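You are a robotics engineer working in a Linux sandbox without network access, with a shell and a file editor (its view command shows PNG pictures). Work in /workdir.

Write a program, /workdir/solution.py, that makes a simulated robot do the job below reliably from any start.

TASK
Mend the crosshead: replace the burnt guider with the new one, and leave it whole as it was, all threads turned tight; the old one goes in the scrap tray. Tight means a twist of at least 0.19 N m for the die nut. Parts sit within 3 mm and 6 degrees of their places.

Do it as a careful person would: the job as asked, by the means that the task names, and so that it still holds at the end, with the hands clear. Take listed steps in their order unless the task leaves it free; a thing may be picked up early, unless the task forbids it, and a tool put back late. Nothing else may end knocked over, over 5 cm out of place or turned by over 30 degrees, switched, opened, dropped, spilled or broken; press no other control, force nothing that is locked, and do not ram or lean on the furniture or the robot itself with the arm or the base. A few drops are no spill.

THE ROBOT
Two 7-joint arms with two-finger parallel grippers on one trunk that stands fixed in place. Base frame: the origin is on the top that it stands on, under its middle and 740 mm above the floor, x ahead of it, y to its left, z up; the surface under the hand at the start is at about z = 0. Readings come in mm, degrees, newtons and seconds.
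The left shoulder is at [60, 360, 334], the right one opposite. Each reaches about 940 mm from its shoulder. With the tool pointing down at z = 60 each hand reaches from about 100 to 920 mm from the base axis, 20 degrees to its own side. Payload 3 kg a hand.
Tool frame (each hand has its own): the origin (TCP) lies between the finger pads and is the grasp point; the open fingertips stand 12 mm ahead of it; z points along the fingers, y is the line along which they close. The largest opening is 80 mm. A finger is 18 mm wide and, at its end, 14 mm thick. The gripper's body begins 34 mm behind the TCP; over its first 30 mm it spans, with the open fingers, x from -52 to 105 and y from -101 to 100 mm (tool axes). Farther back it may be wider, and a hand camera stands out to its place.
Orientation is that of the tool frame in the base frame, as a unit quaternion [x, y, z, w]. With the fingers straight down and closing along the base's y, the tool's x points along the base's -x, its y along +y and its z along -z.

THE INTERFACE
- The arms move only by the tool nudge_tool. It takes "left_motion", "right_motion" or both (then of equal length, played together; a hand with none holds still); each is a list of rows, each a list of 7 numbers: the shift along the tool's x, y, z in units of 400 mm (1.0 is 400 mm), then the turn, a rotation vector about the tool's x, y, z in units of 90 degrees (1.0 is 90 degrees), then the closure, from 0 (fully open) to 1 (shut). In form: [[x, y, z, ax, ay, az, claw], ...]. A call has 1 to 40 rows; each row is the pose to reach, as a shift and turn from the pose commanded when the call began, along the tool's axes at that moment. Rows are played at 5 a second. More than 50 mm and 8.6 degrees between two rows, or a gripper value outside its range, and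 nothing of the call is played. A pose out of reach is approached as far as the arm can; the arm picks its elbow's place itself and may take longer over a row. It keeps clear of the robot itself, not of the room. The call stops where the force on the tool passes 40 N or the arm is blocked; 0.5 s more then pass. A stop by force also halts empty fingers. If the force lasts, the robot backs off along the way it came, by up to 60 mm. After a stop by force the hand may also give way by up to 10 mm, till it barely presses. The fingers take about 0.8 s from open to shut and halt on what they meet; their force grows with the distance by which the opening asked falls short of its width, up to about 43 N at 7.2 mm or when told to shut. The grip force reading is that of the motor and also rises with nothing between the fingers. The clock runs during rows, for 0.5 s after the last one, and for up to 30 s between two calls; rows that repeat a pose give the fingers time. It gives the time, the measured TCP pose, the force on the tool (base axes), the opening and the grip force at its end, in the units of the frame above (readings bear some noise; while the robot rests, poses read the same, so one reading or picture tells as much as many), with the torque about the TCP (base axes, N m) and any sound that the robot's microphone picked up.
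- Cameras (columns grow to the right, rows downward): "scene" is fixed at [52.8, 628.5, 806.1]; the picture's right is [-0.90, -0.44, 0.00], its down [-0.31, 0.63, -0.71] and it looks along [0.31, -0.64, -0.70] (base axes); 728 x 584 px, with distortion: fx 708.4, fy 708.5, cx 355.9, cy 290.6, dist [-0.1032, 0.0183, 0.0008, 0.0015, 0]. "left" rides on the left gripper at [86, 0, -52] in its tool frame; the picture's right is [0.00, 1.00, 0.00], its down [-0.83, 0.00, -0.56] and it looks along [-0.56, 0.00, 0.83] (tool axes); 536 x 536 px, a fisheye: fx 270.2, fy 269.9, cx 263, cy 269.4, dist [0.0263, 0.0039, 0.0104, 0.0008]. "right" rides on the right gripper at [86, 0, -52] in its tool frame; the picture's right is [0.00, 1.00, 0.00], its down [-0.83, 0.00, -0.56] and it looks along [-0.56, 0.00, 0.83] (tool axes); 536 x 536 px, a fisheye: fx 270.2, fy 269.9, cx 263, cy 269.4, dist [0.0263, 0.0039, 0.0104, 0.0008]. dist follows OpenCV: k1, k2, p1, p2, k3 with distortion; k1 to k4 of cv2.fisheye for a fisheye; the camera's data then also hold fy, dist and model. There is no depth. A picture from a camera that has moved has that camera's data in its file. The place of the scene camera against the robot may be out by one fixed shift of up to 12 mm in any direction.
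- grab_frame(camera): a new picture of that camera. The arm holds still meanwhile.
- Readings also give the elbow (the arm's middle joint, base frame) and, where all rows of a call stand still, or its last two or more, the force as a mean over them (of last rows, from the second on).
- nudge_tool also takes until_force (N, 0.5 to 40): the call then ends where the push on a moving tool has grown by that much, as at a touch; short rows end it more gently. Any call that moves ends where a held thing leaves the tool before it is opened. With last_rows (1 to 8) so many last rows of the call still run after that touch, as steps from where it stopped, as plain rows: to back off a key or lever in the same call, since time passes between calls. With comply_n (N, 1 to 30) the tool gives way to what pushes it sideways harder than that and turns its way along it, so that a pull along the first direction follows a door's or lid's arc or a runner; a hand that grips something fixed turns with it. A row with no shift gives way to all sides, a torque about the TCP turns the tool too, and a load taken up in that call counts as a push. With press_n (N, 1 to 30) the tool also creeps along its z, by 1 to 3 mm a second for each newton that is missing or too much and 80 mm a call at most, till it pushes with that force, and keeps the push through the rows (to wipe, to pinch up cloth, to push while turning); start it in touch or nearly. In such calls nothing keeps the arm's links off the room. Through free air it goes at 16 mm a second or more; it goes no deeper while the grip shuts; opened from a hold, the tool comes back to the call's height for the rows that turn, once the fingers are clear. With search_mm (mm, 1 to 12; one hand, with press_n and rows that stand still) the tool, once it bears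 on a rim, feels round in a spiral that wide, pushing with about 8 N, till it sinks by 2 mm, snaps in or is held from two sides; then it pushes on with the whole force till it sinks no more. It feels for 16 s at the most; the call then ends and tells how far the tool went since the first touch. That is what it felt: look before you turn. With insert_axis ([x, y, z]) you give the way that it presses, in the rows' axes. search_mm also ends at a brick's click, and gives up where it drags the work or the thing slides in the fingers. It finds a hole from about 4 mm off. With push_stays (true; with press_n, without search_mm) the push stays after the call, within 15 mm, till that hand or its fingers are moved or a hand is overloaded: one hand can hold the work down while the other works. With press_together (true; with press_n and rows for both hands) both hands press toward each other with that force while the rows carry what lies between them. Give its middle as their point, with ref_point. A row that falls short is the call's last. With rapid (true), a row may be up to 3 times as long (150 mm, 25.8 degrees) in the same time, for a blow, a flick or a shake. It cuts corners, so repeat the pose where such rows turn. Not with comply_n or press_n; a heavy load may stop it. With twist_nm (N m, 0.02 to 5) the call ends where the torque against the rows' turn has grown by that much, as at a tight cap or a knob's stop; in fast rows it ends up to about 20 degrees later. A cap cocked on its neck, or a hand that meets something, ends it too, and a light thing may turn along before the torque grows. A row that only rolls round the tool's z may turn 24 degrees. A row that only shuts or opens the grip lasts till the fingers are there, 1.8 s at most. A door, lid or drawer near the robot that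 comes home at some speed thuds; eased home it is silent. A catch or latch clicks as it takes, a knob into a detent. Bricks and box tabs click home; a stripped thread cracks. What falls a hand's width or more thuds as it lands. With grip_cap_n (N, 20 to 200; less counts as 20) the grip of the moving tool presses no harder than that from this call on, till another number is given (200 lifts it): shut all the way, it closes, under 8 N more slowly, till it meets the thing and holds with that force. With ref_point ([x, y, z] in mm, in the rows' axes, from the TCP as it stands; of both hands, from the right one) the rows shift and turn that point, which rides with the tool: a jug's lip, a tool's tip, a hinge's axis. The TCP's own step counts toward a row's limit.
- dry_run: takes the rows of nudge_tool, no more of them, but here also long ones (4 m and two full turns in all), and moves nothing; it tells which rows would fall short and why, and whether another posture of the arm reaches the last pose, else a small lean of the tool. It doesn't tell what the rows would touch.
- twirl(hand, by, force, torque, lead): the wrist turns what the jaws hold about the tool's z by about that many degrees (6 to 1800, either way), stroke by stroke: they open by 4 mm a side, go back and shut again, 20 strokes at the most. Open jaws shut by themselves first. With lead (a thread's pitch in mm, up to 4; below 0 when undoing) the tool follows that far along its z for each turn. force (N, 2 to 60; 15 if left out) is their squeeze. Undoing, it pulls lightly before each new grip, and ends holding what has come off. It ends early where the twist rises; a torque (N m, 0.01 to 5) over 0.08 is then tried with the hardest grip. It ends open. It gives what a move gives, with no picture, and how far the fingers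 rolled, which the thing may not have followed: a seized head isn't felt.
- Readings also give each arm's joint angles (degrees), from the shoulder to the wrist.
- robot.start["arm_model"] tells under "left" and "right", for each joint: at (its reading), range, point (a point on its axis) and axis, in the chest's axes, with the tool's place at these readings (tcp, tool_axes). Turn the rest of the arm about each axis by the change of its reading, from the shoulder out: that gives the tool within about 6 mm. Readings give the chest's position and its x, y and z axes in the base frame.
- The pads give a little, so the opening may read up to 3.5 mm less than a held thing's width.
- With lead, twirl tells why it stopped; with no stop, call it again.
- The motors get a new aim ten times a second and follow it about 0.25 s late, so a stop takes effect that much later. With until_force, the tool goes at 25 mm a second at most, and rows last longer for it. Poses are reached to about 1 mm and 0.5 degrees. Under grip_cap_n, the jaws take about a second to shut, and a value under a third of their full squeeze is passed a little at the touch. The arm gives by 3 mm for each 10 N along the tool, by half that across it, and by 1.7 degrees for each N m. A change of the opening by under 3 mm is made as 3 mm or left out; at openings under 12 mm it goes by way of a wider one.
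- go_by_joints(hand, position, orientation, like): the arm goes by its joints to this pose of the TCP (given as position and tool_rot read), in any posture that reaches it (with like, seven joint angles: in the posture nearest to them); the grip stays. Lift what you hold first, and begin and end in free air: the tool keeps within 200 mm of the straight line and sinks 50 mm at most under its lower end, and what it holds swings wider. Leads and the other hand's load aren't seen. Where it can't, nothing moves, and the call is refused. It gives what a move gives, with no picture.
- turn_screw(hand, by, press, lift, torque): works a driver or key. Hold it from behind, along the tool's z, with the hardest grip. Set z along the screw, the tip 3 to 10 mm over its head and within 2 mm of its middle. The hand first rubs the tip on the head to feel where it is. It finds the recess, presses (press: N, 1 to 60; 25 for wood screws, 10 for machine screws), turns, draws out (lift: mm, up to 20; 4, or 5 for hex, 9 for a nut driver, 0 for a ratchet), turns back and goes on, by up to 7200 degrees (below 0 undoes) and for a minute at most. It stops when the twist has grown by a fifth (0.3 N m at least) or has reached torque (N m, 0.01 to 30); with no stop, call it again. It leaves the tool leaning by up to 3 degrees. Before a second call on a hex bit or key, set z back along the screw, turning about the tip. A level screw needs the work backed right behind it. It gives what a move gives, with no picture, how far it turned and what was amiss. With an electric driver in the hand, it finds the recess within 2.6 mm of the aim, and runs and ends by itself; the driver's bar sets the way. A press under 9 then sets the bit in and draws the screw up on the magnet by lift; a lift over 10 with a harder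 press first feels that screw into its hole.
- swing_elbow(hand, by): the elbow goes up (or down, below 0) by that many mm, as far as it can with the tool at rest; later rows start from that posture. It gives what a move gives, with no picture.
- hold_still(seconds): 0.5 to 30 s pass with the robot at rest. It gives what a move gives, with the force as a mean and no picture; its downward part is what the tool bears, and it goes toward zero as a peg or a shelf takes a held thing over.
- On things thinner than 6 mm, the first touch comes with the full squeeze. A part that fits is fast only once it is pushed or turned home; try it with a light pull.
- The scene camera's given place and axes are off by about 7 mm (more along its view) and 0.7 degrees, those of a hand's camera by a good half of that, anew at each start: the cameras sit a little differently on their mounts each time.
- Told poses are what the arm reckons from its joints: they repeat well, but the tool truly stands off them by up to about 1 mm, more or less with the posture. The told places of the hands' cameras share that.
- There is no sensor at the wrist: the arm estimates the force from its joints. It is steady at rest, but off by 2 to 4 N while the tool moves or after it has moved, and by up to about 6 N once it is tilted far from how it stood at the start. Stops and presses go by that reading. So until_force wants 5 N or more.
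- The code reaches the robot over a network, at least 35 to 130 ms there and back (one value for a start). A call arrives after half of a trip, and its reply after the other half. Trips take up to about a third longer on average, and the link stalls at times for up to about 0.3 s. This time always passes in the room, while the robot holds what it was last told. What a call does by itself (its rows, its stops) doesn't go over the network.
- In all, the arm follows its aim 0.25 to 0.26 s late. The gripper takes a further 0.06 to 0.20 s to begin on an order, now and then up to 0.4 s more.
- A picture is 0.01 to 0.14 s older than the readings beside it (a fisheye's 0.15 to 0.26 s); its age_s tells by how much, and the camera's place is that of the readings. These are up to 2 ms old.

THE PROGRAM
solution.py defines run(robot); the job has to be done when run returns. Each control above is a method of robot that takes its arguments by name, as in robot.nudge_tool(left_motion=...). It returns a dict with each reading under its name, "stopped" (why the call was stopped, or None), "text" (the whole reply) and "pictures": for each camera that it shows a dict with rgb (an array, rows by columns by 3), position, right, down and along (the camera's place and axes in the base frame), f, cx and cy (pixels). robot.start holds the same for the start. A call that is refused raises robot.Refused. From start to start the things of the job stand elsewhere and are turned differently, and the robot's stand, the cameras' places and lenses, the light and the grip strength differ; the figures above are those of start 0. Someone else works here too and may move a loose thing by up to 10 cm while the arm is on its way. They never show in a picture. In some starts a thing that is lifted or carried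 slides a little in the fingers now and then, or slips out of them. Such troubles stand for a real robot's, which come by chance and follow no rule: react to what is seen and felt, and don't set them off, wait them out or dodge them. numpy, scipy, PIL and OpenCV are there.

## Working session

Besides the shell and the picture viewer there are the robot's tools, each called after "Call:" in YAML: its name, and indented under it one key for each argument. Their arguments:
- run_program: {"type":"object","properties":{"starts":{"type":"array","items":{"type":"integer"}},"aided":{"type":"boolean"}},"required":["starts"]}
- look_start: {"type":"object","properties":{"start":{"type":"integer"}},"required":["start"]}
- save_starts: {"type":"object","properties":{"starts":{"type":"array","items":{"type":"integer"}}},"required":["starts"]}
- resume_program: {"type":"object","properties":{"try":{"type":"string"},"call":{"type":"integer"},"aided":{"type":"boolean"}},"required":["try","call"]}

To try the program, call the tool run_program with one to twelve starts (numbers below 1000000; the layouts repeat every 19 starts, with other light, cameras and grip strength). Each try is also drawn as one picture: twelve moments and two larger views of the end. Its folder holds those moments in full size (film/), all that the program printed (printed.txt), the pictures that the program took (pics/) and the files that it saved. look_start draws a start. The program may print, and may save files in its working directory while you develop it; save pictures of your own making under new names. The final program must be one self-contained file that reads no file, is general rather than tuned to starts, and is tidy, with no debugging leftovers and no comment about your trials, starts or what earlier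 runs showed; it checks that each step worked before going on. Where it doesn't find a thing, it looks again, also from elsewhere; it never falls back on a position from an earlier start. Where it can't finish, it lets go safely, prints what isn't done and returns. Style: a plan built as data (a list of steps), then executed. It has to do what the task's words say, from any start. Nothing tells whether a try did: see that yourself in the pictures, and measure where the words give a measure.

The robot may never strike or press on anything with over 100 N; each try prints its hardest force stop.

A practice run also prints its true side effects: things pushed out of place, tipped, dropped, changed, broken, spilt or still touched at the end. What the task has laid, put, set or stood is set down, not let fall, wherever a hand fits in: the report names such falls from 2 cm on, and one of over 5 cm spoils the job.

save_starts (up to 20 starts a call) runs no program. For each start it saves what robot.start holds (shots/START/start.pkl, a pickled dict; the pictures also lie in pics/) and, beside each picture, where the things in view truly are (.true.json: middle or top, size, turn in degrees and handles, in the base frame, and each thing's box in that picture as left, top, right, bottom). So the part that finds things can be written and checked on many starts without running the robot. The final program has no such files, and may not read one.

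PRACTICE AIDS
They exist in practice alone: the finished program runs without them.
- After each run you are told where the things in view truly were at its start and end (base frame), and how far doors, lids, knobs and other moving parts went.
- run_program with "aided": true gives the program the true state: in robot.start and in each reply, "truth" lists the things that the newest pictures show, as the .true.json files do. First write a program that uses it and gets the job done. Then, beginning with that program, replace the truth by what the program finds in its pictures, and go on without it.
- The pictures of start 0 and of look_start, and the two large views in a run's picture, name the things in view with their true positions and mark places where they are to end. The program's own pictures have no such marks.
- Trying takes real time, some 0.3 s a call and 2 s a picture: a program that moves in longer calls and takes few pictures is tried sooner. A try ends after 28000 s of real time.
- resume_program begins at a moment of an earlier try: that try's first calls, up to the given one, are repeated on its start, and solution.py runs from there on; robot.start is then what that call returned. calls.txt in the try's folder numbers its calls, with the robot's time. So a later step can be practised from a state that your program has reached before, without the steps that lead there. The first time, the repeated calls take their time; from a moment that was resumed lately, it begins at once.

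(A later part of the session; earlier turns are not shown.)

```bash
cd /workdir; cat src/a_shapes.py src/b_vision.py
```

```text
"""Mend the crosshead: take it apart, swap the burnt guider for the new one, and build it up again.

The hand camera is calibrated on the crosshead itself. Every part is a turned shape whose outline is
fitted to the pictures: on the bench, in the fingers and on its seat. A height map of the bench keeps
the hand clear of everything. Lengths are in mm, angles in degrees, forces in N.
"""
from dataclasses import dataclass, replace

import cv2
import numpy as np
from scipy.spatial.transform import Rotation

UP = np.array([0.0, 0.0, 1.0])


class Trouble(Exception):
    """A step went wrong in a way that another attempt may put right."""


class Dropped(Trouble):
    """The held part has left the fingers."""


class Unreachable(Trouble):
    """The arm cannot get where it should go."""


class GiveUp(Exception):
    """The job cannot be finished."""


def turn(axis, degrees):
    """Rotation matrix about one of the axes 'x', 'y', 'z'."""
    c, s = np.cos(np.radians(degrees)), np.sin(np.radians(degrees))
    return np.array({'x': [[1, 0, 0], [0, c, -s], [0, s, c]],
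                     'y': [[c, 0, s], [0, 1, 0], [-s, 0, c]],
                     'z': [[c, -s, 0], [s, c, 0], [0, 0, 1]]}[axis])


def grid(*axes):
    """All combinations of the given coordinates, one point a row."""
    return np.stack(np.meshgrid(*axes, indexing='ij'), -1).reshape(-1, len(axes)).astype(float)


def circle(radius, z, count, centre=(0.0, 0.0)):
    """Points on a level circle, and the tangents there."""
    angle = np.linspace(0, 2 * np.pi, count, endpoint=False)
    c, s = np.cos(angle), np.sin(angle)
    return np.c_[centre[0] + radius * c, centre[1] + radius * s, np.full(count, z)], np.c_[-s, c, 0 * c]


def line(start, end, spacing):
    """Points along a straight edge, and the tangents there."""
    start, span = np.array(start, float), np.subtract(end, start)
    count = max(1, int(np.linalg.norm(span) / spacing))
    share = (np.arange(count) + 0.5) / count
    return start + share[:, None] * span, np.tile(span / np.linalg.norm(span), (count, 1))


@dataclass(frozen=True, eq=False)
class Pose:
    """Where a thing or the tool is: its origin, its heading (yaw) and its lean about its own y (pitch)."""
    at: np.ndarray
    yaw: float = 0.0
    pitch: float = 0.0

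    @property
    def axes(self):
        return turn('z', self.yaw) @ turn('y', self.pitch)

    @property
    def axis(self):
        return self.axes[:, 2]

    def shifted(self, by):
        return replace(self, at=self.at + by)

    def moved(self, x, y, z=0.0):
        """Shifted along its own axes."""
        return replace(self, at=self.to_base([x, y, z]))

    def to_base(self, points):
        return np.asarray(points) @ self.axes.T + self.at

    def to_own(self, points):
        return (np.asarray(points) - self.at) @ self.axes

    def carrying(self, held):
        """The pose of a turned part that has the pose `held` in this frame; held with a yaw, its axis is along y."""
        return Pose(self.to_base(held.at), self.yaw + held.yaw, held.pitch + (0 if held.yaw else self.pitch))


# ---------------------------------------------------------------------------------------------- shapes

class Turned:
    """A turned shape, given by its section: corners (radius, height), marked 1 where a rim shows."""
    CELL = 0.25

    def __init__(self, section):
        section = np.array(section, float)
        self.corners = section[:, :2]
        self.rims = self.corners[section[:, 2] > 0]
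        self.radius, self.height = self.corners.max(0)
        self.flat_top = bool(self.corners[self.corners[:, 1] > self.height - 1, 0].max() > 7)
        solid = np.zeros((int(self.height / self.CELL) + 8, int(self.radius / self.CELL) + 8), np.uint8)
        cv2.fillPoly(solid, [np.round(self.corners / self.CELL + [0, 4]).astype(np.int32)], 1)
        self.solid = cv2.erode(solid, np.ones((5, 5), np.uint8)) > 0
        self.hull = np.vstack([circle(r, z, 16)[0] for r, z in self.corners if r > 0])

    def contains(self, points):
        row = np.clip(points[..., 2] / self.CELL + 4.5, 0, self.solid.shape[0] - 1).astype(int)
        column = np.minimum(np.hypot(points[..., 0], points[..., 1]) / self.CELL + 0.5, self.solid.shape[1] - 1)
        return self.solid[row, column.astype(int)]

    def hides(self, points, eye):
        """Which of the points (in the shape's frame) the shape covers for this eye."""
        sight = eye - points
        sight /= np.linalg.norm(sight, axis=1)[:, None]
        along = ((UP * self.height / 2 - points) * sight).sum(1)
        span = np.hypot(self.radius, self.height / 2)
        steps = np.maximum(along[:, None] + np.arange(-span, span, 1.5), 0)
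        return self.contains(points[:, None] + steps[..., None] * sight[:, None]).any(1)

    def outline(self, eye):
        """Rims and side contours, covered or not."""
        pieces = [circle(r, z, int(np.clip(2.5 * r, 10, 56))) for r, z in self.rims]
        distance, bearing = np.hypot(eye[0], eye[1]) + 1e-6, np.arctan2(eye[1], eye[0])
        for (r0, z0), (r1, z1) in zip(self.corners, self.corners[1:]):
            grazing = (r0 + (r1 - r0) / (z1 - z0) * (eye[2] - z0)) / distance if z1 - z0 > 3 else 1
            if abs(grazing) < 1:
                for side in (bearing - np.arccos(grazing), bearing + np.arccos(grazing)):
                    out = np.array([np.cos(side), np.sin(side), 0])
                    pieces.append(line(r0 * out + z0 * UP, r1 * out + z1 * UP, 2.0))
        return pieces

    def edges(self, eye):
        """Points and tangents of the edges that show to this eye (in the shape's frame)."""
        points, tangents = (np.vstack(column) for column in zip(*self.outline(eye)))
        shown = ~self.hides(points, eye)
        return points[shown], tangents[shown]


class Slab:
    """A box seen from above: the lower edges of the sides that face the eye, and the upper edges of the others."""

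    def __init__(self, length, width, top, upper_only=False):
        self.half, self.top, self.upper_only = np.array([length, width]) / 2, top, upper_only

    def outline(self, eye):
        pieces = []
        for across, side in ((0, -1), (0, 1), (1, -1), (1, 1)):
            ends = np.zeros((2, 3))
            ends[:, across] = side * self.half[across]
            ends[:, 1 - across] = np.array([-1, 1]) * (self.half[1 - across] - 8)
            ends[:, 2] = 0 if side * eye[across] > self.half[across] and not self.upper_only else self.top
            pieces.append(line(*ends, 5.0))
        return pieces

    def edges(self, eye):
        return tuple(np.vstack(column) for column in zip(*self.outline(eye)))


class Mounted(Turned):
    """The crosshead's turned body together with the bolted plate that it stands on."""

    def outline(self, eye):
        return super().outline(eye) + PLATE.outline(eye) + [circle(7.3, 13.6, 16, bolt) for bolt in BOLTS]


@dataclass(frozen=True)
class Part:
    """A part of the crosshead, or several that are handled as one."""
    name: str
    shape: Turned
    seat: float         # how high over the bench its foot is when it has been fitted
    tips_at: float      # how far above its foot the fingertips end
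    grip_width: float
    pieces: tuple = ()
    brass: bool = False

    def middle(self, pose):
        return pose.to_base(UP * self.shape.height / 2)

    def posed(self, middle, yaw, pitch):
        return Pose(middle, yaw, pitch).moved(0, 0, -self.shape.height / 2)


GUIDER = Turned([(0, 0, 0), (5.8, 0, 1), (5.8, 10, 0), (8.2, 10, 1), (9, 11.5, 0), (9, 30, 0), (2.4, 50, 1),
                 (0, 50, 0)])
CARRIER_SIDE = [(10, 0, 1), (13.7, 0, 1), (13.7, 5, 0), (19, 5, 1), (19, 35.5, 1)]
DIE_NECK = [(7.6, 62, 1), (1.2, 62, 1), (1.2, 48, 0), (10, 28, 0)]
BODY_SIDE = [(0, 12, 0), (42, 12, 0), (42, 70, 0), (40, 72, 0), (21, 72, 0)]

NUT = Part('die nut', Turned([(21.5, 0, 1), (26, 0, 1), (26, 71, 1), (25, 72, 0), (12, 72, 1), (12, 65, 0),
                              (21.5, 65, 0)]), seat=87, tips_at=38, grip_width=52)
RING = Part('pressure ring', Turned([(8.5, 0, 0), (19, 0, 1), (19, 10.7, 1), (8.5, 11, 1)]),
            seat=133, tips_at=-2, grip_width=38)
DIE = Part('crosshead die', Turned([(7, 0, 1), (13, 0, 1), (13, 20, 1), (7.6, 20, 0), (7.6, 34, 1), (1.2, 34, 1),
                                    (1.2, 20, 0)]), seat=113, tips_at=10.5, grip_width=26)
CARRIER = Part('die carrier', Turned(CARRIER_SIDE + [(13.3, 36, 1), (13.3, 28, 0), (10, 28, 1)]),
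               seat=85, tips_at=18.5, grip_width=38)
CORE = Part('carrier with the die', Turned(CARRIER_SIDE + [(13, 36, 1), (13, 48, 1), (7.6, 48, 0)] + DIE_NECK),
            seat=85, tips_at=18.5, grip_width=38, pieces=(CARRIER, DIE))
PACK = Part('die pack', Turned(CARRIER_SIDE + [(13, 36, 0), (13, 48, 0), (19, 48, 1), (19, 58.7, 1), (7.6, 59, 0)]
                               + DIE_NECK), seat=85, tips_at=18.5, grip_width=38, pieces=(CARRIER, DIE, RING))
BURNT = Part('burnt guider', GUIDER, seat=74, tips_at=20, grip_width=18)
NEW = Part('new guider', GUIDER, seat=74, tips_at=20, grip_width=18, brass=True)
REMAINS = {PACK: (PACK, CORE, CARRIER), CORE: (CORE, CARRIER)}      # what a fall may leave of a stack of parts

NUT_TIGHT, STUB_TOP = 79.0, 90.0
WHOLE_HEAD = Mounted(BODY_SIDE + [(21, 79, 0), (26, 79, 0), (26, 150, 1), (25, 151, 0), (12, 151, 1), (12, 144, 0),
                                  (7.6, 144, 0), (7.6, 147, 1), (1.2, 147, 1), (0, 147, 0)])
BARE_HEAD = Mounted(BODY_SIDE + [(21, 90, 1), (14.2, 90, 1), (14.2, 84, 0), (6.1, 84, 1), (6.1, 74, 0), (0, 74, 0)])

PLATE = Slab(119.4, 149.6, 11.5)
BOLTS = grid((-45, 45), (-60, 60))
TRAY, TRAY_FLOOR = Slab(120, 100, 35), 4
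HOLDER = Slab(84, 44, 20, upper_only=True)
LEAFLET_DEPTH, LEAFLET_WIDTH, LEAFLET_HEIGHT, LEAFLET_LEAN = 150, 420, 265, 34
ROBOT_FEET = [((30, 360), 115, 30), ((30, -360), 115, 30), ((50, 360), 85, 330), ((50, -360), 85, 330),
              ((-10, 0), 55, 330)]
WORK_MIDDLE, WORK_EXTENT = (350, 0), (330, 440)


# -------------------------------------------------------------------------------------------- pictures

class View:
    """A picture of a hand camera, with the hand's pose, its opening and the correction of the camera's mount.

    A hand's pose has x pointing away from the camera and z up along the gripper, against the fingers.
    """

    def __init__(self, picture, hand, opening, mount):
        self.data, self.hand, self.opening = picture, hand, opening
        self.image = cv2.GaussianBlur(picture['rgb'].astype(np.float32), (0, 0), 0.7)
        red, green, blue = np.log(self.image + 12).transpose(2, 0, 1)
        self.tones = cv2.merge([0.3 * np.sqrt(self.image.mean(2) + 8), 2 * (red - green), 2 * (blue - green)])
        self.size = np.array(self.image.shape[1::-1])
        self.remount(mount)
        self.colours = self.sort_colours()

    def remount(self, mount):
        """Shift (mount[:3]) and turn (mount[3:]) the camera from its told place, along its own axes."""
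        told = np.array([self.data['right'], self.data['down'], self.data['along']], float)
        self.eye = np.array(self.data['position'], float) + mount[:3] @ told
        self.axes = Rotation.from_rotvec(mount[3:], degrees=True).as_matrix() @ told

    def bend(self, angle):
        return angle * np.polyval([*self.data['dist'][3::-1], 1], angle ** 2)

    def project(self, points):
        seen = (points - self.eye) @ self.axes.T
        off = np.hypot(seen[..., 0], seen[..., 1]) + 1e-9
        scale = self.bend(np.arctan2(off, seen[..., 2])) / off
        return seen[..., :2] * scale[..., None] * [self.data['f'], self.data['fy']] + [self.data['cx'], self.data['cy']]

    def on_level(self, pixels, z):
        """Where the pixels' rays meet the level z; very far off for rays that do not point down."""
        flat = (np.asarray(pixels, float) - [self.data['cx'], self.data['cy']]) / [self.data['f'], self.data['fy']]
        bent = np.linalg.norm(flat, axis=-1, keepdims=True) + 1e-9
        table = np.linspace(0, 1.5, 300)
        angle = np.interp(bent, self.bend(table), table)
        rays = np.concatenate([flat / bent * np.sin(angle), np.cos(angle)], -1) @ self.axes
        return self.eye + rays * (self.eye[2] - z) / np.maximum(-rays[..., 2:], 1e-3)

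    def blind(self, points):
        """Which points are out of the picture, or behind the palm or the fingers."""
        pixels = self.project(points)
        out = (pixels < 4).any(-1) | (pixels > self.size - 5).any(-1)
        out |= np.linalg.norm(pixels - self.size / 2, axis=-1) > 0.56 * self.size[0]
        eye, own = self.hand.to_own(self.eye), self.hand.to_own(points)
        for x in (-30, -11, 0, 11):
            beyond = own[..., 0] > x
            share = (x - eye[0]) / np.where(beyond, own[..., 0] - eye[0], 1)
            side, height = (eye[i] + share * (own[..., i] - eye[i]) for i in (1, 2))
            out |= beyond & (height > 35)
            if x > -30:
                inner = self.opening / 2 - 1.5
                out |= beyond & (height > -14) & (abs(side) > inner) & (abs(side) < inner + 23 + 0.35 * height)
        return out

    def sort_colours(self):
        """Masks of the colours that matter, all judged against the green mat of this picture."""
        logs = np.log(self.image + 8)
        red, green, blue = logs.transpose(2, 0, 1)
        greenish = (green > red + 0.2) & (green > blue + 0.03) & (green < blue + 0.55) & (green > 3.3)
        greenish[int(0.8 * self.size[1]):] = False
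        logs = logs - np.median(logs[greenish] if greenish.sum() > 500 else logs.reshape(-1, 3), axis=0)
        light, redder, bluer = logs.mean(2), logs[..., 0] - logs[..., 1], logs[..., 2] - logs[..., 1]
        foreign = np.hypot(np.hypot(redder / 0.24, bluer / 0.2), np.maximum(abs(light + 0.1) - 0.5, 0) / 0.25)
        return {'mat': foreign < 1,
                'blue': (bluer > 0.35) & (bluer - redder > 0.45),
                'red': (redder > 1.05) & (bluer > -0.1),
                'white': (light > 0.55) & (redder > 0.25) & (redder < 0.95) & (bluer > -0.1) & (bluer < 0.5),
                'brass': bluer < -0.28}

    def read(self, layer, points):
        """A mask's values where the points appear."""
        pixels = np.clip(np.round(self.project(points)).astype(int), 0, self.size - 1)
        return layer[pixels[..., 1], pixels[..., 0]]

    def edge_maps(self, count):
        """For so many directions, how clearly an edge across that direction lies within two pixels, from 0 to 1."""
        across, down = (cv2.Sobel(self.tones, cv2.CV_32F, *order, scale=0.19) for order in ((1, 0), (0, 1)))
        slopes = cv2.merge([np.linalg.norm(across * np.cos(angle) + down * np.sin(angle), axis=2).astype(np.float32)
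                            for angle in np.arange(count) * np.pi / count])
        clear = np.minimum(slopes / 0.25, 1) ** 2 * (slopes / (slopes.max(2, keepdims=True) + 1e-6)) ** 4
        return cv2.dilate(clear, np.ones((3, 3), np.uint8))

    def edges_near(self, points, tangents, reach):
        """For each model edge point: the normal in the picture, the edge found along it, and its contrast."""
        pixels = self.project(points)
        along = self.project(points + 0.1 * tangents) - pixels
        along /= np.linalg.norm(along, axis=1)[:, None] + 1e-12
        normals = along[:, ::-1] * [-1, 1]
        offsets = np.arange(-reach - 1, reach + 1.01, 0.25)
        profile = 0
        for aside in (-1.2, 0, 1.2):
            at = (pixels + aside * along)[:, None] + offsets[:, None] * normals[:, None]
            profile = profile + cv2.remap(self.tones, at.astype(np.float32), None, cv2.INTER_CUBIC) / 3
        slope = np.linalg.norm(profile[:, 6:] - profile[:, :-6], axis=2)
        contrast = slope[:, 1:-1]
        offsets = offsets[4:-4]
        peak = (slope[:, 1:-1] >= slope[:, :-2]) & (slope[:, 1:-1] >= slope[:, 2:])
        best = np.argmax(peak * np.sqrt(contrast) * np.exp(-0.5 * (offsets / reach) ** 2), axis=1)
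        rows = np.arange(len(best))
        return normals, pixels + offsets[best, None] * normals, (contrast * peak)[rows, best]


@dataclass
class Fit:
    """The outcome of fitting a shape: the numbers found, the pose that they give, and how well it matches."""
    values: np.ndarray
    pose: Pose
    match: float


def fit_shape(views, shape, place, spread, hidden=None, reaches=(6, 4, 2.5, 1.5), start=None, mount=None):
    """Move a shape till its edges lie on those of the pictures.

    place(values) gives the shape's pose, spread tells how far from zero each value is expected, and
    hidden(view, points) which points other things cover. With a mount, the last six values correct it.
    """
    spread = np.array(spread, float)
    values = np.zeros(len(spread)) if start is None else np.array(start, float)

    def pose_for(values):
        for view in views if mount is not None else ():
            view.remount(mount + values[-6:])
        return place(values)

    def misses(values):
        pose = pose_for(values)
        return np.concatenate([((view.project(pose.to_base(points)) - pixels) * normals).sum(1)
                               for view, points, normals, pixels, _ in found])

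    for reach in reaches:
        pose, found = pose_for(values), []
        for view in views:
            points, tangents = shape.edges(pose.to_own(view.eye))
            placed = pose.to_base(points)
            shown = ~(view.blind(placed) | (hidden(view, placed) if hidden else False))
            if shown.any():
                found.append((view, points[shown], *view.edges_near(placed[shown], tangents[shown] @ pose.axes.T, reach)))
        if sum(len(entry[1]) for entry in found) < 12:
            return Fit(values, pose, 0.0)
        trust = np.minimum(np.concatenate([entry[4] for entry in found]) / 0.25, 1)
        miss = misses(values)
        slopes = np.stack([(misses(values + 0.01 * unit) - miss) / 0.01 for unit in np.eye(len(values))], 1)
        step = np.zeros(len(values))
        for _ in range(6):
            weight = trust ** 2 / (1 + ((miss + slopes @ step) / (0.3 * reach)) ** 2)
            weighted = slopes.T * weight
            step = -np.linalg.solve(weighted @ slopes + np.diag(spread ** -2), weighted @ miss + values / spread ** 2)
        values = values + step
    match = np.mean(trust * np.exp(-0.5 * (misses(values) / 0.8) ** 2))
    return Fit(values, pose_for(values), float(match))


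def find_patch(views, colour, level, size, around=(350, 0), extent=(400, 520), hole=0, edge_only=False):
    """The level rectangle that best shows this colour within and none of it around: its pose and a score up to 1.

    With edge_only it is the strip along the near side (-x) of something larger, with mat before and beside it.
    """
    cell = 3.0
    xs, ys = (centre + np.arange(-half, half + cell, cell) for centre, half in zip(around, extent))
    points = grid(xs, ys, [level]).reshape(len(xs), len(ys), 3)
    inside, outside, count = (np.zeros(points.shape[:2], np.float32) for _ in range(3))
    for view in views:
        seen = ~view.blind(points)
        count += seen
        inside += seen * view.read(view.colours[colour], points)
        outside += seen * (view.read(view.colours['mat'], points) if edge_only else
                           ~view.read(view.colours[colour], points))
    inside, outside = inside / np.maximum(count, 1), outside / np.maximum(count, 1)
    radius = int((np.hypot(*size) / 2 + 30) / cell)
    near = grid(*[np.arange(-radius, radius + 1) * cell] * 2, [0]).reshape(2 * radius + 1, -1, 3)
    best = (-1, None)
    for yaw in np.arange(-90, 90, 2 if edge_only else 4):
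        own = near @ turn('z', yaw)
        beyond = np.maximum(abs(own[..., 0]) - size[0] / 2, abs(own[..., 1]) - size[1] / 2)
        within = (beyond < 0) & (np.hypot(own[..., 0], own[..., 1]) >= hole)
        rim = (beyond > 0) & (beyond < 15)
        if edge_only:
            rim = (beyond > 0) & (beyond < 25) & (own[..., 0] < size[0] / 2)
        score = 1
        for layer, zone in ((inside, within), (outside, rim)):
            score = score * cv2.filter2D(layer, -1, zone.astype(np.float32) / zone.sum(), borderType=cv2.BORDER_CONSTANT)
        if score.max() > best[0]:
            i, j = np.unravel_index(score.argmax(), score.shape)
            best = (float(score.max()), Pose(np.array([xs[i], ys[j], 0.0]), float(yaw)))
    return best[1], best[0]
```

```bash
cd /workdir; cat src/c_bench.py src/d_hand.py
```

```text
# ----------------------------------------------------------------------------------------------- bench

@dataclass
class Solid:
    """Room that is taken: a box with rounded upright edges. A plain one is told from the parts by its colour."""
    pose: Pose
    half: tuple
    top: float
    rounding: float = 0.0
    plain: bool = False

    @classmethod
    def of(cls, part, pose):
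        return cls(pose, (0, 0), part.shape.height, part.shape.radius)

    def distance(self, points):
        own = self.pose.to_own(points)
        aside = np.linalg.norm(np.maximum(abs(own[..., :2]) - self.half, 0), axis=-1) - self.rounding
        return np.maximum(aside, np.maximum(own[..., 2] - self.top, -own[..., 2]))

    def covers(self, eye, points, margin):
        """Which points lie behind it for this eye."""
        x, y = np.add(self.half, self.rounding)
        heights = self.pose.to_base(grid((-x, x), (-y, y), (0, self.top)))[:, 2]
        covered = np.zeros(len(points), bool)
        low, high = max(heights.min(), 0), min(heights.max(), eye[2])
        for level in np.linspace(low, high, int(np.clip((high - low) / 6, 3, 20))):
            share = np.minimum((level - points[:, 2:]) / np.maximum(eye[2] - points[:, 2:], 1), 1)
            covered |= (share[:, 0] >= 0) & (self.distance(points + share * (eye - points)) <= margin)
        return covered


class Bench:
    """What stands where."""

    def __init__(self):
        self.head = self.tray = self.holder = self.leaflet = None
        self.fitted = [BURNT, PACK, NUT]
        self.loose = {}         # part: its pose
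        self.missing = {}       # part: the point near which it was last
        self.stack = PACK       # the carrier and what is known to sit in it
        self.nut_tight = True

    def unit(self, part):
        """What has to be handled in order to move this part."""
        return self.stack if part in self.stack.pieces else part

    def seat(self, part):
        return self.head.shifted(UP * (NUT_TIGHT if part is NUT and self.nut_tight else part.seat))

    def furniture(self):
        """All but the crosshead and the parts."""
        solids = [Solid(Pose(np.array([*at, 0.0])), (0, 0), top, radius) for at, radius, top in ROBOT_FEET]
        if self.tray:
            x, y = TRAY.half
            solids.append(Solid(self.tray, (x, y), TRAY_FLOOR, plain=True))
            for side in (-1, 1):
                solids.append(Solid(self.tray.moved(side * (x - 2), 0), (2, y), TRAY.top, plain=True))
                solids.append(Solid(self.tray.moved(0, side * (y - 2)), (x, 2), TRAY.top, plain=True))
        if self.holder:
            solids.append(Solid(self.holder, HOLDER.half, HOLDER.top))
        if self.leaflet:
            leaning = replace(self.leaflet, pitch=LEAFLET_LEAN).moved(LEAFLET_DEPTH / 2, 0)
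            solids.append(Solid(leaning, (LEAFLET_DEPTH / 2, LEAFLET_WIDTH / 2 + 35), LEAFLET_HEIGHT / leaning.axis[2]))
        return solids

    def fixture(self):
        """The crosshead's flange, terminal box, body, stub, plate and bolts."""
        head = self.head
        return [Solid(head.moved(44, 0, 15), (44, 28), 60), Solid(head.moved(0, 54, 25), (20, 14), 37),
                Solid(head, (0, 0), 72, 42), Solid(head, (0, 0), STUB_TOP, 21),
                Solid(head, PLATE.half, PLATE.top, plain=True),
                *(Solid(head.moved(*bolt), (0, 0), 18, 8) for bolt in BOLTS)]

    def parts(self, without=()):
        places = {part: self.seat(part) for part in self.fitted} | self.loose
        return [Solid.of(part, pose) for part, pose in places.items() if part not in without]

    def solids(self, without=()):
        return self.furniture() + self.fixture() + self.parts(without)

    def stack_top(self):
        return max([STUB_TOP] + [self.seat(part).at[2] + part.shape.height for part in self.fitted])

    def ground(self, at):
        """The height at which a thing rests here."""
        for pose, slab, top in ((self.tray, TRAY, TRAY_FLOOR), (self.holder, HOLDER, HOLDER.top),
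                                (self.head, PLATE, PLATE.top)):
            if pose and (abs(pose.to_own(at)[:2]) < slab.half).all():
                return top
        return 0.0


def behind(solids, margin=0.5):
    """The test, for fit_shape, whether points lie behind any of these solids."""
    return lambda view, points: np.any([solid.covers(view.eye, points, margin) for solid in solids] or False, axis=0)


def clearance(solids, points):
    """The least distance of the points from the solids and from the bench."""
    return min(points[..., 2].min(), *(solid.distance(points).min() for solid in solids))


def settle(views, shape, guess, hidden=None, middle=0.0, turns=True, spread=5):
    """Fit a resting thing: it may shift on its ground and turn about the point `middle` of its own z."""
    def place(values):
        turned = replace(guess, yaw=guess.yaw + values[2])
        return turned.shifted([*values[:2], 0] + middle * (guess.axis - turned.axis))

    return fit_shape(views, shape, place, (spread, spread, 10 if turns else 0.01), hidden, (8, 6, 4, 3, 2, 1.5))


class Finder:
    """Looks for one loose part in pictures. Its results are a pose and how sure that is, from 0 to 1."""
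    SECTORS = 8

    def __init__(self, part, bench, views):
        self.part, self.bench, self.views = part, bench, views
        self.solids = bench.solids(without=[part])
        self.hidden = behind(self.solids)

    def foreign(self, view):
        """The pixels whose colour the part cannot have."""
        colours = view.colours
        return ~colours['brass'] if self.part.brass else colours['mat'] | colours['blue'] | colours['red']

    def seeds(self, view):
        """Every third pixel of the patches that the known things do not account for."""
        square = np.ones((5, 5), np.uint8)
        patches = cv2.dilate(cv2.erode((~self.foreign(view)).astype(np.uint8), square), square, iterations=2)
        seeds = 3 * np.argwhere(patches[::3, ::3])[:, ::-1]
        points = view.on_level(seeds, 0)
        keep = (abs(points[:, :2] - WORK_MIDDLE) < WORK_EXTENT).all(1) & ~view.blind(points)
        for solid in self.solids:
            if not solid.plain:
                keep[keep] = ~solid.covers(view.eye, points[keep], 2)
        return seeds[keep]

    def guesses(self, view):
        """Resting poses of the part, each with the share of its outline that meets an edge of the picture."""
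        shape, edge_maps, all_seeds = self.part.shape, view.edge_maps(self.SECTORS), self.seeds(view)
        attitudes = [(0, 0), *[(0, 180)] * shape.flat_top, *((yaw, 90) for yaw in range(0, 360, 12))]
        cells = all_seeds // 45 @ [1, 100]
        for cell in np.unique(cells):
            seeds = all_seeds[cells == cell]
            for yaw, pitch in attitudes if len(seeds) > 3 else ():
                height = shape.radius if pitch == 90 else shape.height / 2
                height += self.bench.ground(view.on_level(seeds.mean(0), height))
                middles = view.on_level(seeds, height)
                pose = self.part.posed(middles.mean(0), yaw, pitch)
                points, tangents = (column[::3] for column in shape.edges(pose.to_own(view.eye)))
                points, shifts = pose.to_base(points), middles - middles.mean(0)
                across, down = (view.project(points + tangents @ pose.axes.T) - view.project(points)).T
                sectors = np.round(np.arctan2(-across, down) / np.pi * self.SECTORS).astype(int) % self.SECTORS
                scores = view.read(edge_maps, points + shifts[:, None])[:, np.arange(len(points)), sectors].mean(1)
                yield pose.shifted(shifts[scores.argmax()]), scores.max()

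    def mistaken(self, view, pose, inside):
        """Whether the picture shows the part's lookalike: the new guider for the burnt one, or the nut upside down."""
        if self.part is NUT and pose.pitch == 0:
            inner, outer = (view.read(view.image, pose.to_base(circle(r, NUT.shape.height, 24)[0])) for r in (17, 23))
            return inner.mean() < 0.5 * outer.mean()
        return self.part is BURNT and view.colours['brass'][inside].mean() > 0.6

    def fill(self, view, pose):
        """The share of the part's silhouette that has a colour which the part may have."""
        corners = cv2.convexHull(view.project(pose.to_base(self.part.shape.hull)).astype(np.float32))
        inside = cv2.fillConvexPoly(np.zeros(view.size[::-1], np.uint8), np.round(corners).astype(np.int32), 1) > 0
        if not inside.any() or self.mistaken(view, pose, inside):
            return 0.0
        return 1 - self.foreign(view)[inside].mean()

    def rate(self, view, pose):
        """How clearly one picture shows the part in this pose."""
        shape = self.part.shape
        outline = pose.to_base(shape.edges(pose.to_own(view.eye))[0])
        shown = 1 - np.mean(view.blind(outline) | self.hidden(view, outline))
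        fit = fit_shape([view], shape, lambda values: pose.shifted([*values, 0]), (0.7, 0.7), self.hidden, (2, 1.5))
        return fit.match * min(shown / 0.6, 1) * min(self.fill(view, pose) / 0.6, 1)

    def near(self, guess):
        shape = self.part.shape
        pose = settle(self.views, shape, guess, self.hidden, shape.height / 2, turns=guess.pitch % 180).pose
        return pose, np.mean(sorted(self.rate(view, pose) for view in self.views)[-3:])

    def anywhere(self):
        rated = sorted((entry for view in self.views for entry in self.guesses(view)), key=lambda entry: -entry[1])
        standing, lying = ([pose for pose, _ in rated if (pose.pitch == 90) == lies] for lies in (False, True))
        return max(map(self.near, standing[:6] + lying[:12]), key=lambda entry: entry[1], default=(None, 0.0))


def find_slab(views, slab, colour, hidden, former, **where):
    """The pose of the tray or the holder and how sure that is, from 0 to 1."""
    def bounds_colour(view, pose):
        outline, margin = slab.edges(pose.to_own(view.eye))[0], np.append(5 / slab.half, 0)
        within, beyond = (view.read(view.colours[colour], pose.to_base(outline + side * outline * margin))
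                          for side in (-1, 1))
        return np.mean(within & ~beyond)

    rough, likeness = find_patch(views, colour, 0.7 * slab.top, 2 * slab.half, **where)
    guesses = [rough, replace(rough, yaw=rough.yaw + 90)]
    if former and np.linalg.norm(former.at - rough.at) < 30:
        guesses.append(former)
    fit = max((settle(views, slab, guess, hidden, spread=10) for guess in guesses),
              key=lambda fit: fit.match * sum(bounds_colour(view, fit.pose) for view in views))
    return fit.pose, np.sqrt(likeness * fit.match)


def fit_head(views, guess, mount):
    """Fit the whole crosshead together with a correction of the camera's mount, from several first guesses."""
    def place(values):
        return Pose(guess.at + [*values[:2], 0], guess.yaw + values[2])

    spread = (8, 8, 3, 3, 3, 3, 0.5, 0.5, 0.5)
    fits = [fit_shape(views, WHOLE_HEAD, place, spread, reaches=(12, 10, 8, 6, 4, 3, 2, 1.5), mount=mount,
                      start=[x, y] + [0] * 7) for x, y in ((0, 0), (5, 5), (-5, 5), (5, -5), (-5, -5))]
    best = max(fits, key=lambda fit: fit.match)
    return best, mount + best.values[-6:]


def fit_load(view, part, held, firm):
    """Fit a part in the fingers: at the height where it was gripped if firm, else slid or swung in any way."""
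    pivot = held.to_own(np.zeros(3))

    def place(values):
        swung = Pose(np.zeros(3), 0, held.pitch + values[3])
        return swung.shifted(values[:3] - swung.to_base(pivot))

    starts = [np.zeros(4)] if firm else grid([0], [0], (7, 0, -7, -14, -21, -28), (0, -18, 18))
    best = max((fit_shape([view], part.shape, lambda values: view.hand.carrying(place(values)),
                          (2, 0.4, 0.15, 3) if firm else (4, 0.4, 12, 10), reaches=(10, 7, 5, 3, 2, 1.5), start=start)
                for start in starts), key=lambda fit: fit.match)
    return replace(best, pose=place(best.values))


# ------------------------------------------------------------------------------------------------ hand

FLIP = np.diag([-1.0, 1.0, -1.0])
WIDE_OPEN = 80.0
HOUSING = np.vstack([*(grid((-half, 0, half), np.linspace(-102, 102, 15), [z])
                       for z, half in ((34, 20), (60, 25), (85, 29), (110, 32))),
                     grid((30, 52), (-19, 0, 19), (43, 62, 80)),
                     grid((-113, -95, -76), (-22, 0, 22), (44, 62, 80)), grid([-53], (-10, 10), [75]),
                     grid((-20, 20), [-95], (130, 155)), *(circle(60, z, 12)[0] for z in (110, 155, 200, 250))])
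WRIST = np.vstack([circle(radius, z, 8)[0] for radius, z in ((30, -50), (58, 0), (30, 50))])


def fingers(opening):
    """Points on the fingers, in the hand's frame."""
    points = grid((-9, 0, 9), (0, 0.5, 1), (-12, -4, 4, 12, 20, 34))
    points[:, 1] = opening / 2 + points[:, 1] * np.interp(points[:, 2], (0, 20), (15, 27))
    return np.vstack([points, points * [1, -1, 1]])


def between(start, end, step, turn_step=8.0):
    """Evenly spaced poses after start, up to end."""
    yaw, pitch = end.yaw - start.yaw, end.pitch - start.pitch
    count = int(max(np.linalg.norm(end.at - start.at) / step, np.hypot(yaw, pitch) / turn_step)) + 1
    return [Pose(start.at + share * (end.at - start.at), start.yaw + share * yaw, start.pitch + share * pitch)
            for share in np.arange(1, count + 1) / count]


def at_height(pose, z):
    return pose.shifted(UP * (z - pose.at[2]))


class Hand:
    """One arm with its gripper and its camera."""

    def __init__(self, robot, side):
        self.robot, self.side, self.reading = robot, side, robot.start
        self.shoulder = np.array([60.0, 360.0 if side == 'left' else -360.0])
        self.opening = WIDE_OPEN
        self.mount = np.zeros(6)
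        self.part = self.held = None        # what the fingers hold, and its pose in the hand's frame
        self.gripped = 0.0                  # how wide it was when they closed on it
        self.cracked = False

    def sensed(self, name):
        return np.array(self.reading[f'{self.side}_{name}'])

    def bearing(self, at):
        return np.degrees(np.arctan2(*(at[:2] - self.shoulder)[::-1]))

    def easy_yaw(self, at):
        """The heading that leaves the wrist in the middle of its range there."""
        return self.bearing(at) + 45

    @property
    def tool_axes(self):
        return Rotation.from_quat(self.sensed('tool_rot')).as_matrix()

    @property
    def pose(self):
        """The measured pose; its yaw counts on beyond a half turn, as the wrist does."""
        at, axes = self.sensed('position'), self.tool_axes @ FLIP
        yaw, pitch = np.degrees(np.arctan2([-axes[0, 1], -axes[2, 0]], [axes[1, 1], axes[2, 2]]))
        wrist = self.bearing(at) - self.sensed('joint angles')[6]
        return Pose(at, wrist + (yaw - wrist + 180) % 360 - 180, pitch)

    def housing(self, pose):
        """Points on the gripper's body and on the wrist, which juts out toward the elbow, for this pose."""
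        toward_elbow = pose.to_own([*self.shoulder, 640.0]) * [1, 1, 0]
        return pose.to_base(np.vstack([HOUSING, WRIST + UP * 200 + 88 * toward_elbow / np.linalg.norm(toward_elbow)]))

    def cargo(self, pose):
        """Points on what the hand holds, for this pose."""
        return pose.carrying(self.held).to_base(self.part.shape.hull) if self.part else np.zeros((0, 3))

    def body(self, pose):
        """Points on the whole hand and on what it holds, for this pose."""
        opening = max(self.opening, self.sensed('grip_width'))
        return np.vstack([self.housing(pose), pose.to_base(fingers(opening)), self.cargo(pose)])

    def holding(self, place, yaw):
        """The hand's pose, with this heading, that gives the held part this middle and this pitch."""
        pose = Pose(np.zeros(3), yaw, place.pitch - self.held.pitch)
        return pose.shifted(place.at - pose.to_base(self.part.middle(self.held)))

    def load(self):
        """The room that the held part takes."""
        return [Solid.of(self.part, self.pose.carrying(self.held))] if self.part else []

    def row(self, shift=(0, 0, 0), twist=(0, 0, 0)):
        return [float(value) for value in (*np.divide(shift, 400), *np.divide(twist, 90), 1 - self.opening / WIDE_OPEN)]

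    def rows(self, poses):
        at, axes = self.sensed('position'), self.tool_axes
        rows, last = [], np.zeros(3)
        for pose in poses:
            twist = Rotation.from_matrix(axes.T @ pose.axes @ FLIP).as_rotvec(degrees=True)
            if np.linalg.norm(twist - last) > 180:
                twist *= 1 - 360 / np.linalg.norm(twist)
            rows.append(self.row((pose.at - at) @ axes, twist))
            last = twist
        return rows

    def play(self, rows, **options):
        """Play the rows and tell why they stopped, if they did."""
        try:
            self.reading = self.robot.nudge_tool(**{f'{self.side}_motion': rows}, **options)
        except self.robot.Refused as refusal:
            raise Trouble(f'a move was refused: {refusal}') from refusal
        self.cracked |= 'crack' in self.reading['text']
        stopped = self.reading['stopped']
        if self.part and ('left the tool' in (stopped or '') or self.sensed('grip_width') < self.gripped - 6):
            raise Dropped(f'the {self.part.name} has slipped from the fingers')
        return stopped

    def move(self, *waypoints, step=40, **options):
        """Go along straight lines. With until_force, tell whether a touch ended the move."""
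        poses = []
        for start, end in zip([self.pose, *waypoints], waypoints):
            if end is waypoints[-1] or len(between(start, end, 1, 1)) > 1:
                poses += between(start, end, step) + [end]
        for first in range(0, len(poses), 40):
            stopped = self.play(self.rows(poses[first:first + 40]), **options)
            if stopped and 'until_force' in options:
                return True
            if stopped:
                raise Trouble(f'the arm was stopped: {stopped}')
            if 'out of reach' in self.reading['text'] and np.linalg.norm(self.pose.at - poses[first:first + 40][-1].at) > 3:
                raise Unreachable('the arm falls short of its aim')
        return False

    def align(self, pose):
        """Go to a pose nearby and make sure that the arm has reached it."""
        for _ in range(3):
            self.move(pose, step=20)
            if np.linalg.norm(self.pose.at - pose.at) < 1.2:
                return
        if np.linalg.norm(self.pose.at - pose.at) > 2.5:
            raise Unreachable('the arm falls short of its aim')

    def roll(self, by, rise=0.0, turn_step=22, **options):
        """Turn about the tool's own axis, anticlockwise as seen from above, and rise along it."""
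        count = int(np.ceil(abs(by) / turn_step))
        return self.play([self.row(-UP * rise * share, -UP * by * share) for share in np.arange(1, count + 1) / count],
                         **options)

    def open_to(self, opening, **options):
        if opening:
            self.part = self.held = None
        self.opening = min(opening, WIDE_OPEN)
        self.play([self.row()], **options)
        for _ in range(3):
            before = self.sensed('grip_width')
            if abs(before - self.opening) < 2 or (not opening and self.sensed('finger_force') > 12):
                break
            self.play([self.row()])

    def shut_on(self, width, **options):
        self.open_to(0, **options)
        self.gripped = self.sensed('grip_width')
        if abs(self.gripped - width + 0.5) > 3.5:
            raise Trouble('the fingers have not closed on the part')

    def can_reach(self, *waypoints):
        poses = []
        for start, end in zip([self.pose, *waypoints], waypoints):
            poses += between(start, end, 1000, 60)
        try:
            return 'fall short' not in self.robot.dry_run(**{f'{self.side}_motion': self.rows(poses)})['text']
        except self.robot.Refused:
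            return False

    def look(self):
        picture = self.robot.grab_frame(camera=self.side)['pictures'][self.side]
        return View(picture, self.pose, float(self.sensed('grip_width')), self.mount)
```

```bash
cd /workdir; sed -n 1,345p src/e_job.py
```

```text
# ------------------------------------------------------------------------------------------------- job

PARKED = Pose(np.array([300.0, 560.0, 400.0]))
LOOKOUTS = [Pose(np.array([x, y, 330.0]), yaw, 15.0) for x, y, yaw in
            ((340, -120, 0), (340, 170, 0), (230, 60, 90), (300, 330, 30), (480, -200, 60), (330, -330, 0))]
HUB = (300.0, -80.0)    # a point in front of the robot where the hand can turn freely
HEADINGS = range(-120, 285, 15)
STEEPEST = 70           # the most that the hand leans
SAFE_LEVEL = 80         # nothing loose on the bench is as tall as this
SAG = 20                # how far a load may slide down in the fingers unnoticed
SURE = 0.48             # the least score for a thing to count as found
STROKE, THREAD_PITCH, THREAD_TURNS = 220, 2.0, 4
TWIST_AIM, TWIST_LEAST = 0.4, 0.28      # N m; well over the 0.19 asked for, as the reading is rough


@dataclass
class Grasp:
    """Where the hand goes for a part, how far it opens, and how it then holds the part."""
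    hand: Pose
    opening: float
    held: Pose


def grip_width(part, held):
    return part.shape.height if held.yaw else part.grip_width


def held_pose(hand, pose):
    """How a hand holds a part once it has closed on it: across the part's axis, or by its ends."""
    at, (x, y, z) = hand.to_own(pose.at), pose.axis @ hand.axes
    if abs(y) > 0.7:
        return Pose(at, np.copysign(90, y), 90)
    return Pose(at * [1, 0, 1], 0, np.degrees(np.arctan2(x - 1e-6, z)))


def cheapest(rated):
    """Of pairs (cost, option), the options that are possible, in the order of their cost."""
    return [option for cost, option in sorted(rated, key=lambda entry: entry[0]) if cost < np.inf]


def above_floor(hand, floor):
    """The hand's pose, raised if the fingertips would touch the floor."""
    return hand.shifted(UP * max(0, floor + 1.5 - hand.to_base(fingers(0))[:, 2].min()))


class Job:
    """The steps of the plan and what they share."""

    def __init__(self, robot):
        self.hand, self.other = Hand(robot, 'right'), Hand(robot, 'left')
        self.bench = Bench()
        self.overview, self.used_spots = [], []

    # ---- getting about

    def routes(self, goal):
        """Ways to a pose: up, across and down, turning on the way, before or after it, or going round by the hub."""
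        start = self.hand.pose
        for level in range(95, 290, 10):
            up, down = (at_height(pose, max(pose.at[2], level)) for pose in (start, goal))
            hub = Pose(np.array([*HUB, max(up.at[2], down.at[2])]), (up.yaw + down.yaw) / 2)
            for toll, via in ((0, []), (60, [replace(down, at=up.at)]), (60, [replace(up, at=down.at)]), (120, [hub])):
                yield level + toll, [up, *via, down]

    def leeway(self, route):
        """How much more room than it should have the hand has along a route; its load may sag."""
        hand = self.hand
        poses = route[:1] + [pose for start, end in zip(route, route[1:]) for pose in between(start, end, 25, 15)]
        swept = np.vstack([hand.body(pose) for pose in poses])
        spare = swept[:, 2].min() - SAFE_LEVEL
        if hand.part:
            swept = np.vstack([swept, *(hand.cargo(pose) - UP * SAG for pose in poses)])
        return min(spare, clearance(self.bench.solids(), swept) - 10)

    def travel(self, goal):
        """Go to a pose, passing over everything; where there is no roomy way, by the least tight one."""
        hand, tight, refusals = self.hand, [], 0
        for cost, route in sorted(self.routes(goal), key=lambda entry: entry[0]):
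            leeway = self.leeway(route)
            if -9 < leeway < 0:
                tight.append((cost - 30 * leeway, route))
            elif leeway >= 0 and refusals < 24:
                if hand.can_reach(*route, goal):
                    return hand.move(*route, goal)
                refusals += 1
        for route in cheapest(tight)[:12]:
            if hand.can_reach(*route, goal):
                return hand.move(*route, goal)
        raise Unreachable('the hand finds no way there')

    def hover(self, pose, level=SAFE_LEVEL + 1):
        """The pose raised till the hand and its load are all above the level."""
        return pose.shifted(UP * max(0, level - self.hand.body(pose)[:, 2].min()))

    def look_from(self, pose):
        self.travel(pose)
        return self.hand.look()

    def look_at_head(self):
        head = self.bench.head
        easy = self.hand.easy_yaw(head.at)
        yaw = np.clip(self.hand.pose.yaw, easy - 120, easy + 120)
        return self.look_from(Pose(head.at + UP * (self.bench.stack_top() + 30), yaw))

    def effort(self, pose, opening, solids):
        """How awkward a pose of the hand is; infinite where there is no room for it."""
        strain = abs(pose.yaw - self.hand.easy_yaw(pose.at))
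        if strain > 150 or abs(pose.pitch) > STEEPEST:
            return np.inf
        finger_room = clearance(solids, pose.to_base(fingers(opening))) - 0.5
        housing_room = clearance(solids, self.hand.housing(pose)) - 1.5
        if min(finger_room, housing_room) < 0:
            return np.inf
        return (abs(pose.pitch) + 0.15 * strain + 0.05 * abs(pose.yaw - self.hand.pose.yaw)
                + 3 * max(15 - min(finger_room, housing_room), 0) + 1.5 * max(22 - housing_room, 0))

    def placing(self, place):
        """The easiest pose within reach that gives the held part this middle and this pitch, if there is one."""
        hand = self.hand
        solids, floor = self.bench.solids(), self.bench.ground(place.at)
        poses = [above_floor(hand.holding(place, yaw), floor) for yaw in HEADINGS]
        rated = [(self.effort(pose, hand.gripped + 14, solids), pose) for pose in poses]
        return next((pose for pose in cheapest(rated) if hand.can_reach(pose.shifted(UP * 70), pose)), None)

    # ---- finding things

    def survey(self):
        """Park the other arm and find the crosshead and the leaflet from above."""
        self.other.move(PARKED)
        self.overview = []
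        for lookout in LOOKOUTS:
            self.hand.move(lookout)
            self.overview.append(self.hand.look())
            if len(self.overview) > 1:
                self.bench.head, score = find_patch(self.overview[-2:], 'blue', PLATE.top, 2 * PLATE.half, hole=48)
                if score > 0.35:
                    return self.find_leaflet()
        raise GiveUp('the crosshead is nowhere to be seen')

    def find_leaflet(self):
        edge, score = find_patch(self.overview, 'white', 0, (12, LEAFLET_WIDTH), edge_only=True)
        self.bench.leaflet = edge.moved(-6, 0) if score > 0.3 else None

    def calibrate(self):
        """Measure the crosshead and the camera's mount from three sides, then all that stands around."""
        hand, bench = self.hand, self.bench
        views = [self.look_from(Pose(bench.head.at + UP * 205, hand.easy_yaw(bench.head.at) + STROKE / 2))]
        for _ in range(2):
            hand.roll(-STROKE / 2)
            hand.play([hand.row()])
            views.append(hand.look())
        views += self.overview
        fit, mount = fit_head(views, bench.head, hand.mount)
        bench.head = fit.pose
        if fit.match < 0.55:
            raise Trouble('the crosshead does not match its pictures')
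        hand.mount = mount
        for view in views:
            view.remount(mount)

        def bare_beyond_plate(head):
            points = head.to_base(grid((68, 74, 80), (-8, 0, 8), [45]))
            return sum(view.read(view.colours['mat'] | view.colours['blue'], points).sum() for view in views)

        bench.head = min(bench.head, replace(bench.head, yaw=bench.head.yaw + 180), key=bare_beyond_plate)
        self.find_leaflet()
        self.find_containers(self.overview)
        self.note([NEW], views)

    def find_containers(self, views):
        hidden = behind(self.bench.fixture() + self.bench.parts() + self.hand.load())
        for name, slab, colour in (('tray', TRAY, 'red'), ('holder', HOLDER, 'white')):
            pose, score = find_slab(views, slab, colour, hidden, getattr(self.bench, name))
            if score > 0.55:
                setattr(self.bench, name, pose)

    def note(self, parts, views):
        """Enter the one of these parts that the pictures show loose, if any."""
        pose, score, part = max(((*Finder(part, self.bench, views).anywhere(), part) for part in parts),
                                key=lambda entry: entry[1])
        if score < SURE:
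            return None
        self.bench.loose[part] = pose
        return part

    def confirm(self, part, view):
        """Whether the picture shows a loose part as it is entered. If not, the part counts as missing."""
        bench = self.bench
        expected = bench.loose.pop(part)
        pose, score = Finder(part, bench, [view]).near(expected)
        if score > SURE - 0.06 and np.linalg.norm(pose.at - expected.at) < 8:
            bench.loose[part] = pose
        else:
            bench.missing[part] = expected.at
        return part in bench.loose

    def search(self, parts, near):
        """Look for one of these parts, first about a point and then all over the bench; tell which one it is."""
        offset = near[:2] - self.hand.shoulder
        reach = np.linalg.norm(offset)
        over = np.array([*self.hand.shoulder + offset * np.clip(reach, 330, 700) / reach, 220])
        easy, views = self.hand.easy_yaw(over), []
        for pose in [Pose(over, easy + by) for by in (-130, -45, 45, 130)] + LOOKOUTS:
            try:
                views.append(self.look_from(pose))
            except Unreachable:
                continue
            if len(views) % 2 == 0:
                self.find_containers(views[-4:])
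            if len(views) > 3 and (part := self.note(parts, views[-4:])):
                return part
        raise GiveUp(f'the {parts[0].name} is nowhere to be seen')

    def retrieve(self, part):
        """Find a missing part, on its seat or loose. Of a stack that has come apart, the rest then count as missing."""
        bench = self.bench
        near, remains, found = bench.missing[part], REMAINS.get(part, [part]), None
        if np.linalg.norm((near - bench.head.at)[:2]) < 60:
            view = self.look_at_head()
            found = next((one for one in remains if self.height_on_head(one, view) is not None), None)
        if found:
            bench.fitted.append(found)
        else:
            found = self.search(remains, near)
        del bench.missing[part]
        if found is not part:
            bench.stack = found
            bench.missing |= {piece: near for piece in part.pieces if piece not in (found, *found.pieces)}

    def sight_head(self, view):
        """Where this picture shows the crosshead; that takes out what the arm is off by in this posture."""
        bench = self.bench
        hidden = behind(bench.fixture()[:2] + bench.parts() + self.hand.load())
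        fit = fit_shape([view], BARE_HEAD, lambda values: bench.head.shifted([*values, 0]), (1, 1), hidden, (4, 3, 2, 1.5))
        return fit.pose if fit.match > 0.4 else bench.head

    def sight_load(self, view):
        """Measure how the part sits in the fingers."""
        hand = self.hand
        firm, free = (fit_load(view, hand.part, hand.held, firm) for firm in (True, False))
        fit = free if abs(free.values[2]) > 3 and free.match > firm.match + 0.08 else firm
        if fit.match < 0.4:
            raise Dropped(f'the {hand.part.name} does not sit in the fingers as it should')
        hand.held = fit.pose

    def height_on_head(self, part, view):
        """How far above its place the picture shows a part on the crosshead; None if it isn't there."""
        bench = self.bench
        seat = at_height(self.sight_head(view), bench.seat(part).at[2])
        hidden = behind(bench.fixture()[2:4] + bench.parts(without=[part]), -1)
        fits = [fit_shape([view], part.shape, seat.shifted, (0.5, 0.5, 8), hidden, (4, 3, 2, 1.5), start=UP * rise)
                for rise in (0, 4, 8)]
        best = max(fits, key=lambda fit: fit.match)
        return best.values[2] if best.match > 0.45 and best.values[2] > -4 else None

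    # ---- picking up

    def working_grips(self, part, pose):
        """Poses of the hand, with a toll for each, that leave the part's foot free to be fitted."""
        if pose.pitch == 90:
            attitudes = [(pose.yaw % 180 + half_turns + skew, pitch, 3 * abs(skew)) for half_turns, skew, pitch in
                         grid(range(-360, 361, 180), (0, -6, 6), (25, 30, 35, 45, -25, -35, -45))]
        else:
            attitudes = grid(HEADINGS, (0, 15, 25, 35, -15, -25), [0])
        for yaw, pitch, toll in attitudes:
            hand = Pose(pose.at, yaw, pitch)
            tips = pose.to_own(hand.to_base(grid((-9, 9), [0], [-12])))[:, 2].min()
            if abs(held_pose(hand, pose).pitch) < STEEPEST:
                yield hand.shifted(pose.axis * (part.tips_at - tips)), toll

    def makeshift_grips(self, part, pose):
        """Poses of the hand, with a toll for each, that will do to take the part to a better place or to tip it over."""
        middle = part.middle(pose)
        if pose.pitch == 90:
            headings = pose.yaw % 90 + np.arange(-180, 271, 90)
        else:
            headings, middle = HEADINGS[::2], middle + UP * max(part.shape.height / 2 - 22, 0)
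        for yaw, pitch in grid(headings, (0, 15, 30, 45, -15, -25)):
            for aside, back in ((0, 0), (0, 7), (-5, 0), (5, 0)):
                yield Pose(middle, yaw, pitch).moved(aside, 0, back), 5 * (abs(aside) + back)

    def grasps(self, part, pose, grips):
        """Those of the grips that leave room for the hand, the easiest first."""
        solids, floor, rated = self.bench.solids(without=[part]), self.bench.ground(part.middle(pose)), []
        for hand, toll in grips(part, pose):
            hand = above_floor(hand, floor)
            held = held_pose(hand, pose)
            if held.to_base(part.shape.hull)[:, 2].max() < 33:
                for spare, cost in ((28, 0), (14, 15), (7, 40)):
                    opening = min(grip_width(part, held) + spare, WIDE_OPEN)
                    cost += toll + abs(held.pitch) + abs(held.yaw) + self.effort(hand, opening, solids)
                    rated.append((cost, Grasp(hand, opening, held)))
        return cheapest(rated)

    def choose_grasp(self, part, pose):
        tried = set()
        for grips in (self.working_grips, self.makeshift_grips):
            for grasp in self.grasps(part, pose, grips):
                if (grasp.hand.yaw, grasp.hand.pitch) not in tried:
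                    tried.add((grasp.hand.yaw, grasp.hand.pitch))
                    if self.hand.can_reach(grasp.hand.shifted(UP * 70), grasp.hand):
                        return grasp
        return None

    def come_over_loose(self, part):
        """Hover over a loose part and confirm its place from there; gives the grasp."""
        bench = self.bench
        if part not in bench.loose:
            self.search([part], bench.head.at)
        expected = bench.loose[part]
        grasp = self.choose_grasp(part, expected)
        if not grasp:
            bench.missing[part] = bench.loose.pop(part).at
            raise Trouble(f'the {part.name} cannot be gripped where it seems to be')
        self.hand.opening = grasp.opening
        if not self.confirm(part, self.look_from(self.hover(replace(grasp.hand, pitch=max(grasp.hand.pitch, -15))))):
            raise Trouble(f'the {part.name} is not where it was')
        seen = bench.loose[part]
        return replace(grasp, hand=Pose(seen.to_base(expected.to_own(grasp.hand.at)),
                                        grasp.hand.yaw + seen.yaw - expected.yaw, grasp.hand.pitch))

    def come_over_fitted(self, part):
        """Hover over a part on the crosshead and measure its place from there; gives the grasp."""
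        bench = self.bench
        grasp = self.choose_grasp(part, bench.seat(part))
        if not grasp:
            raise GiveUp(f'there is no room to grip the {part.name}')
        self.hand.opening = grasp.opening
        view = self.look_from(self.hover(grasp.hand, bench.stack_top() + 20))
        rise = self.height_on_head(part, view) or 0
        return replace(grasp, hand=grasp.hand.shifted(self.sight_head(view).at - bench.head.at + UP * rise * (rise > 2)))

    def lower_onto(self, part, pose):
        """Go straight down to a pose with the fingers open round a part."""
        self.hand.align(at_height(pose, max(self.hand.pose.at[2], self.hover(pose).at[2])))
        if self.hand.move(pose, until_force=8):
            raise Trouble(f'the hand met something on its way down to the {part.name}')

    def grip_nut(self, yaw, **options):
        """Take hold of the nut on the crosshead from straight above."""
        pose = Pose(self.bench.seat(NUT).to_base(UP * (NUT.tips_at + 12)), yaw)
        self.hand.opening = NUT.grip_width + 20
        view = self.look_from(pose.shifted(UP * 60))
```

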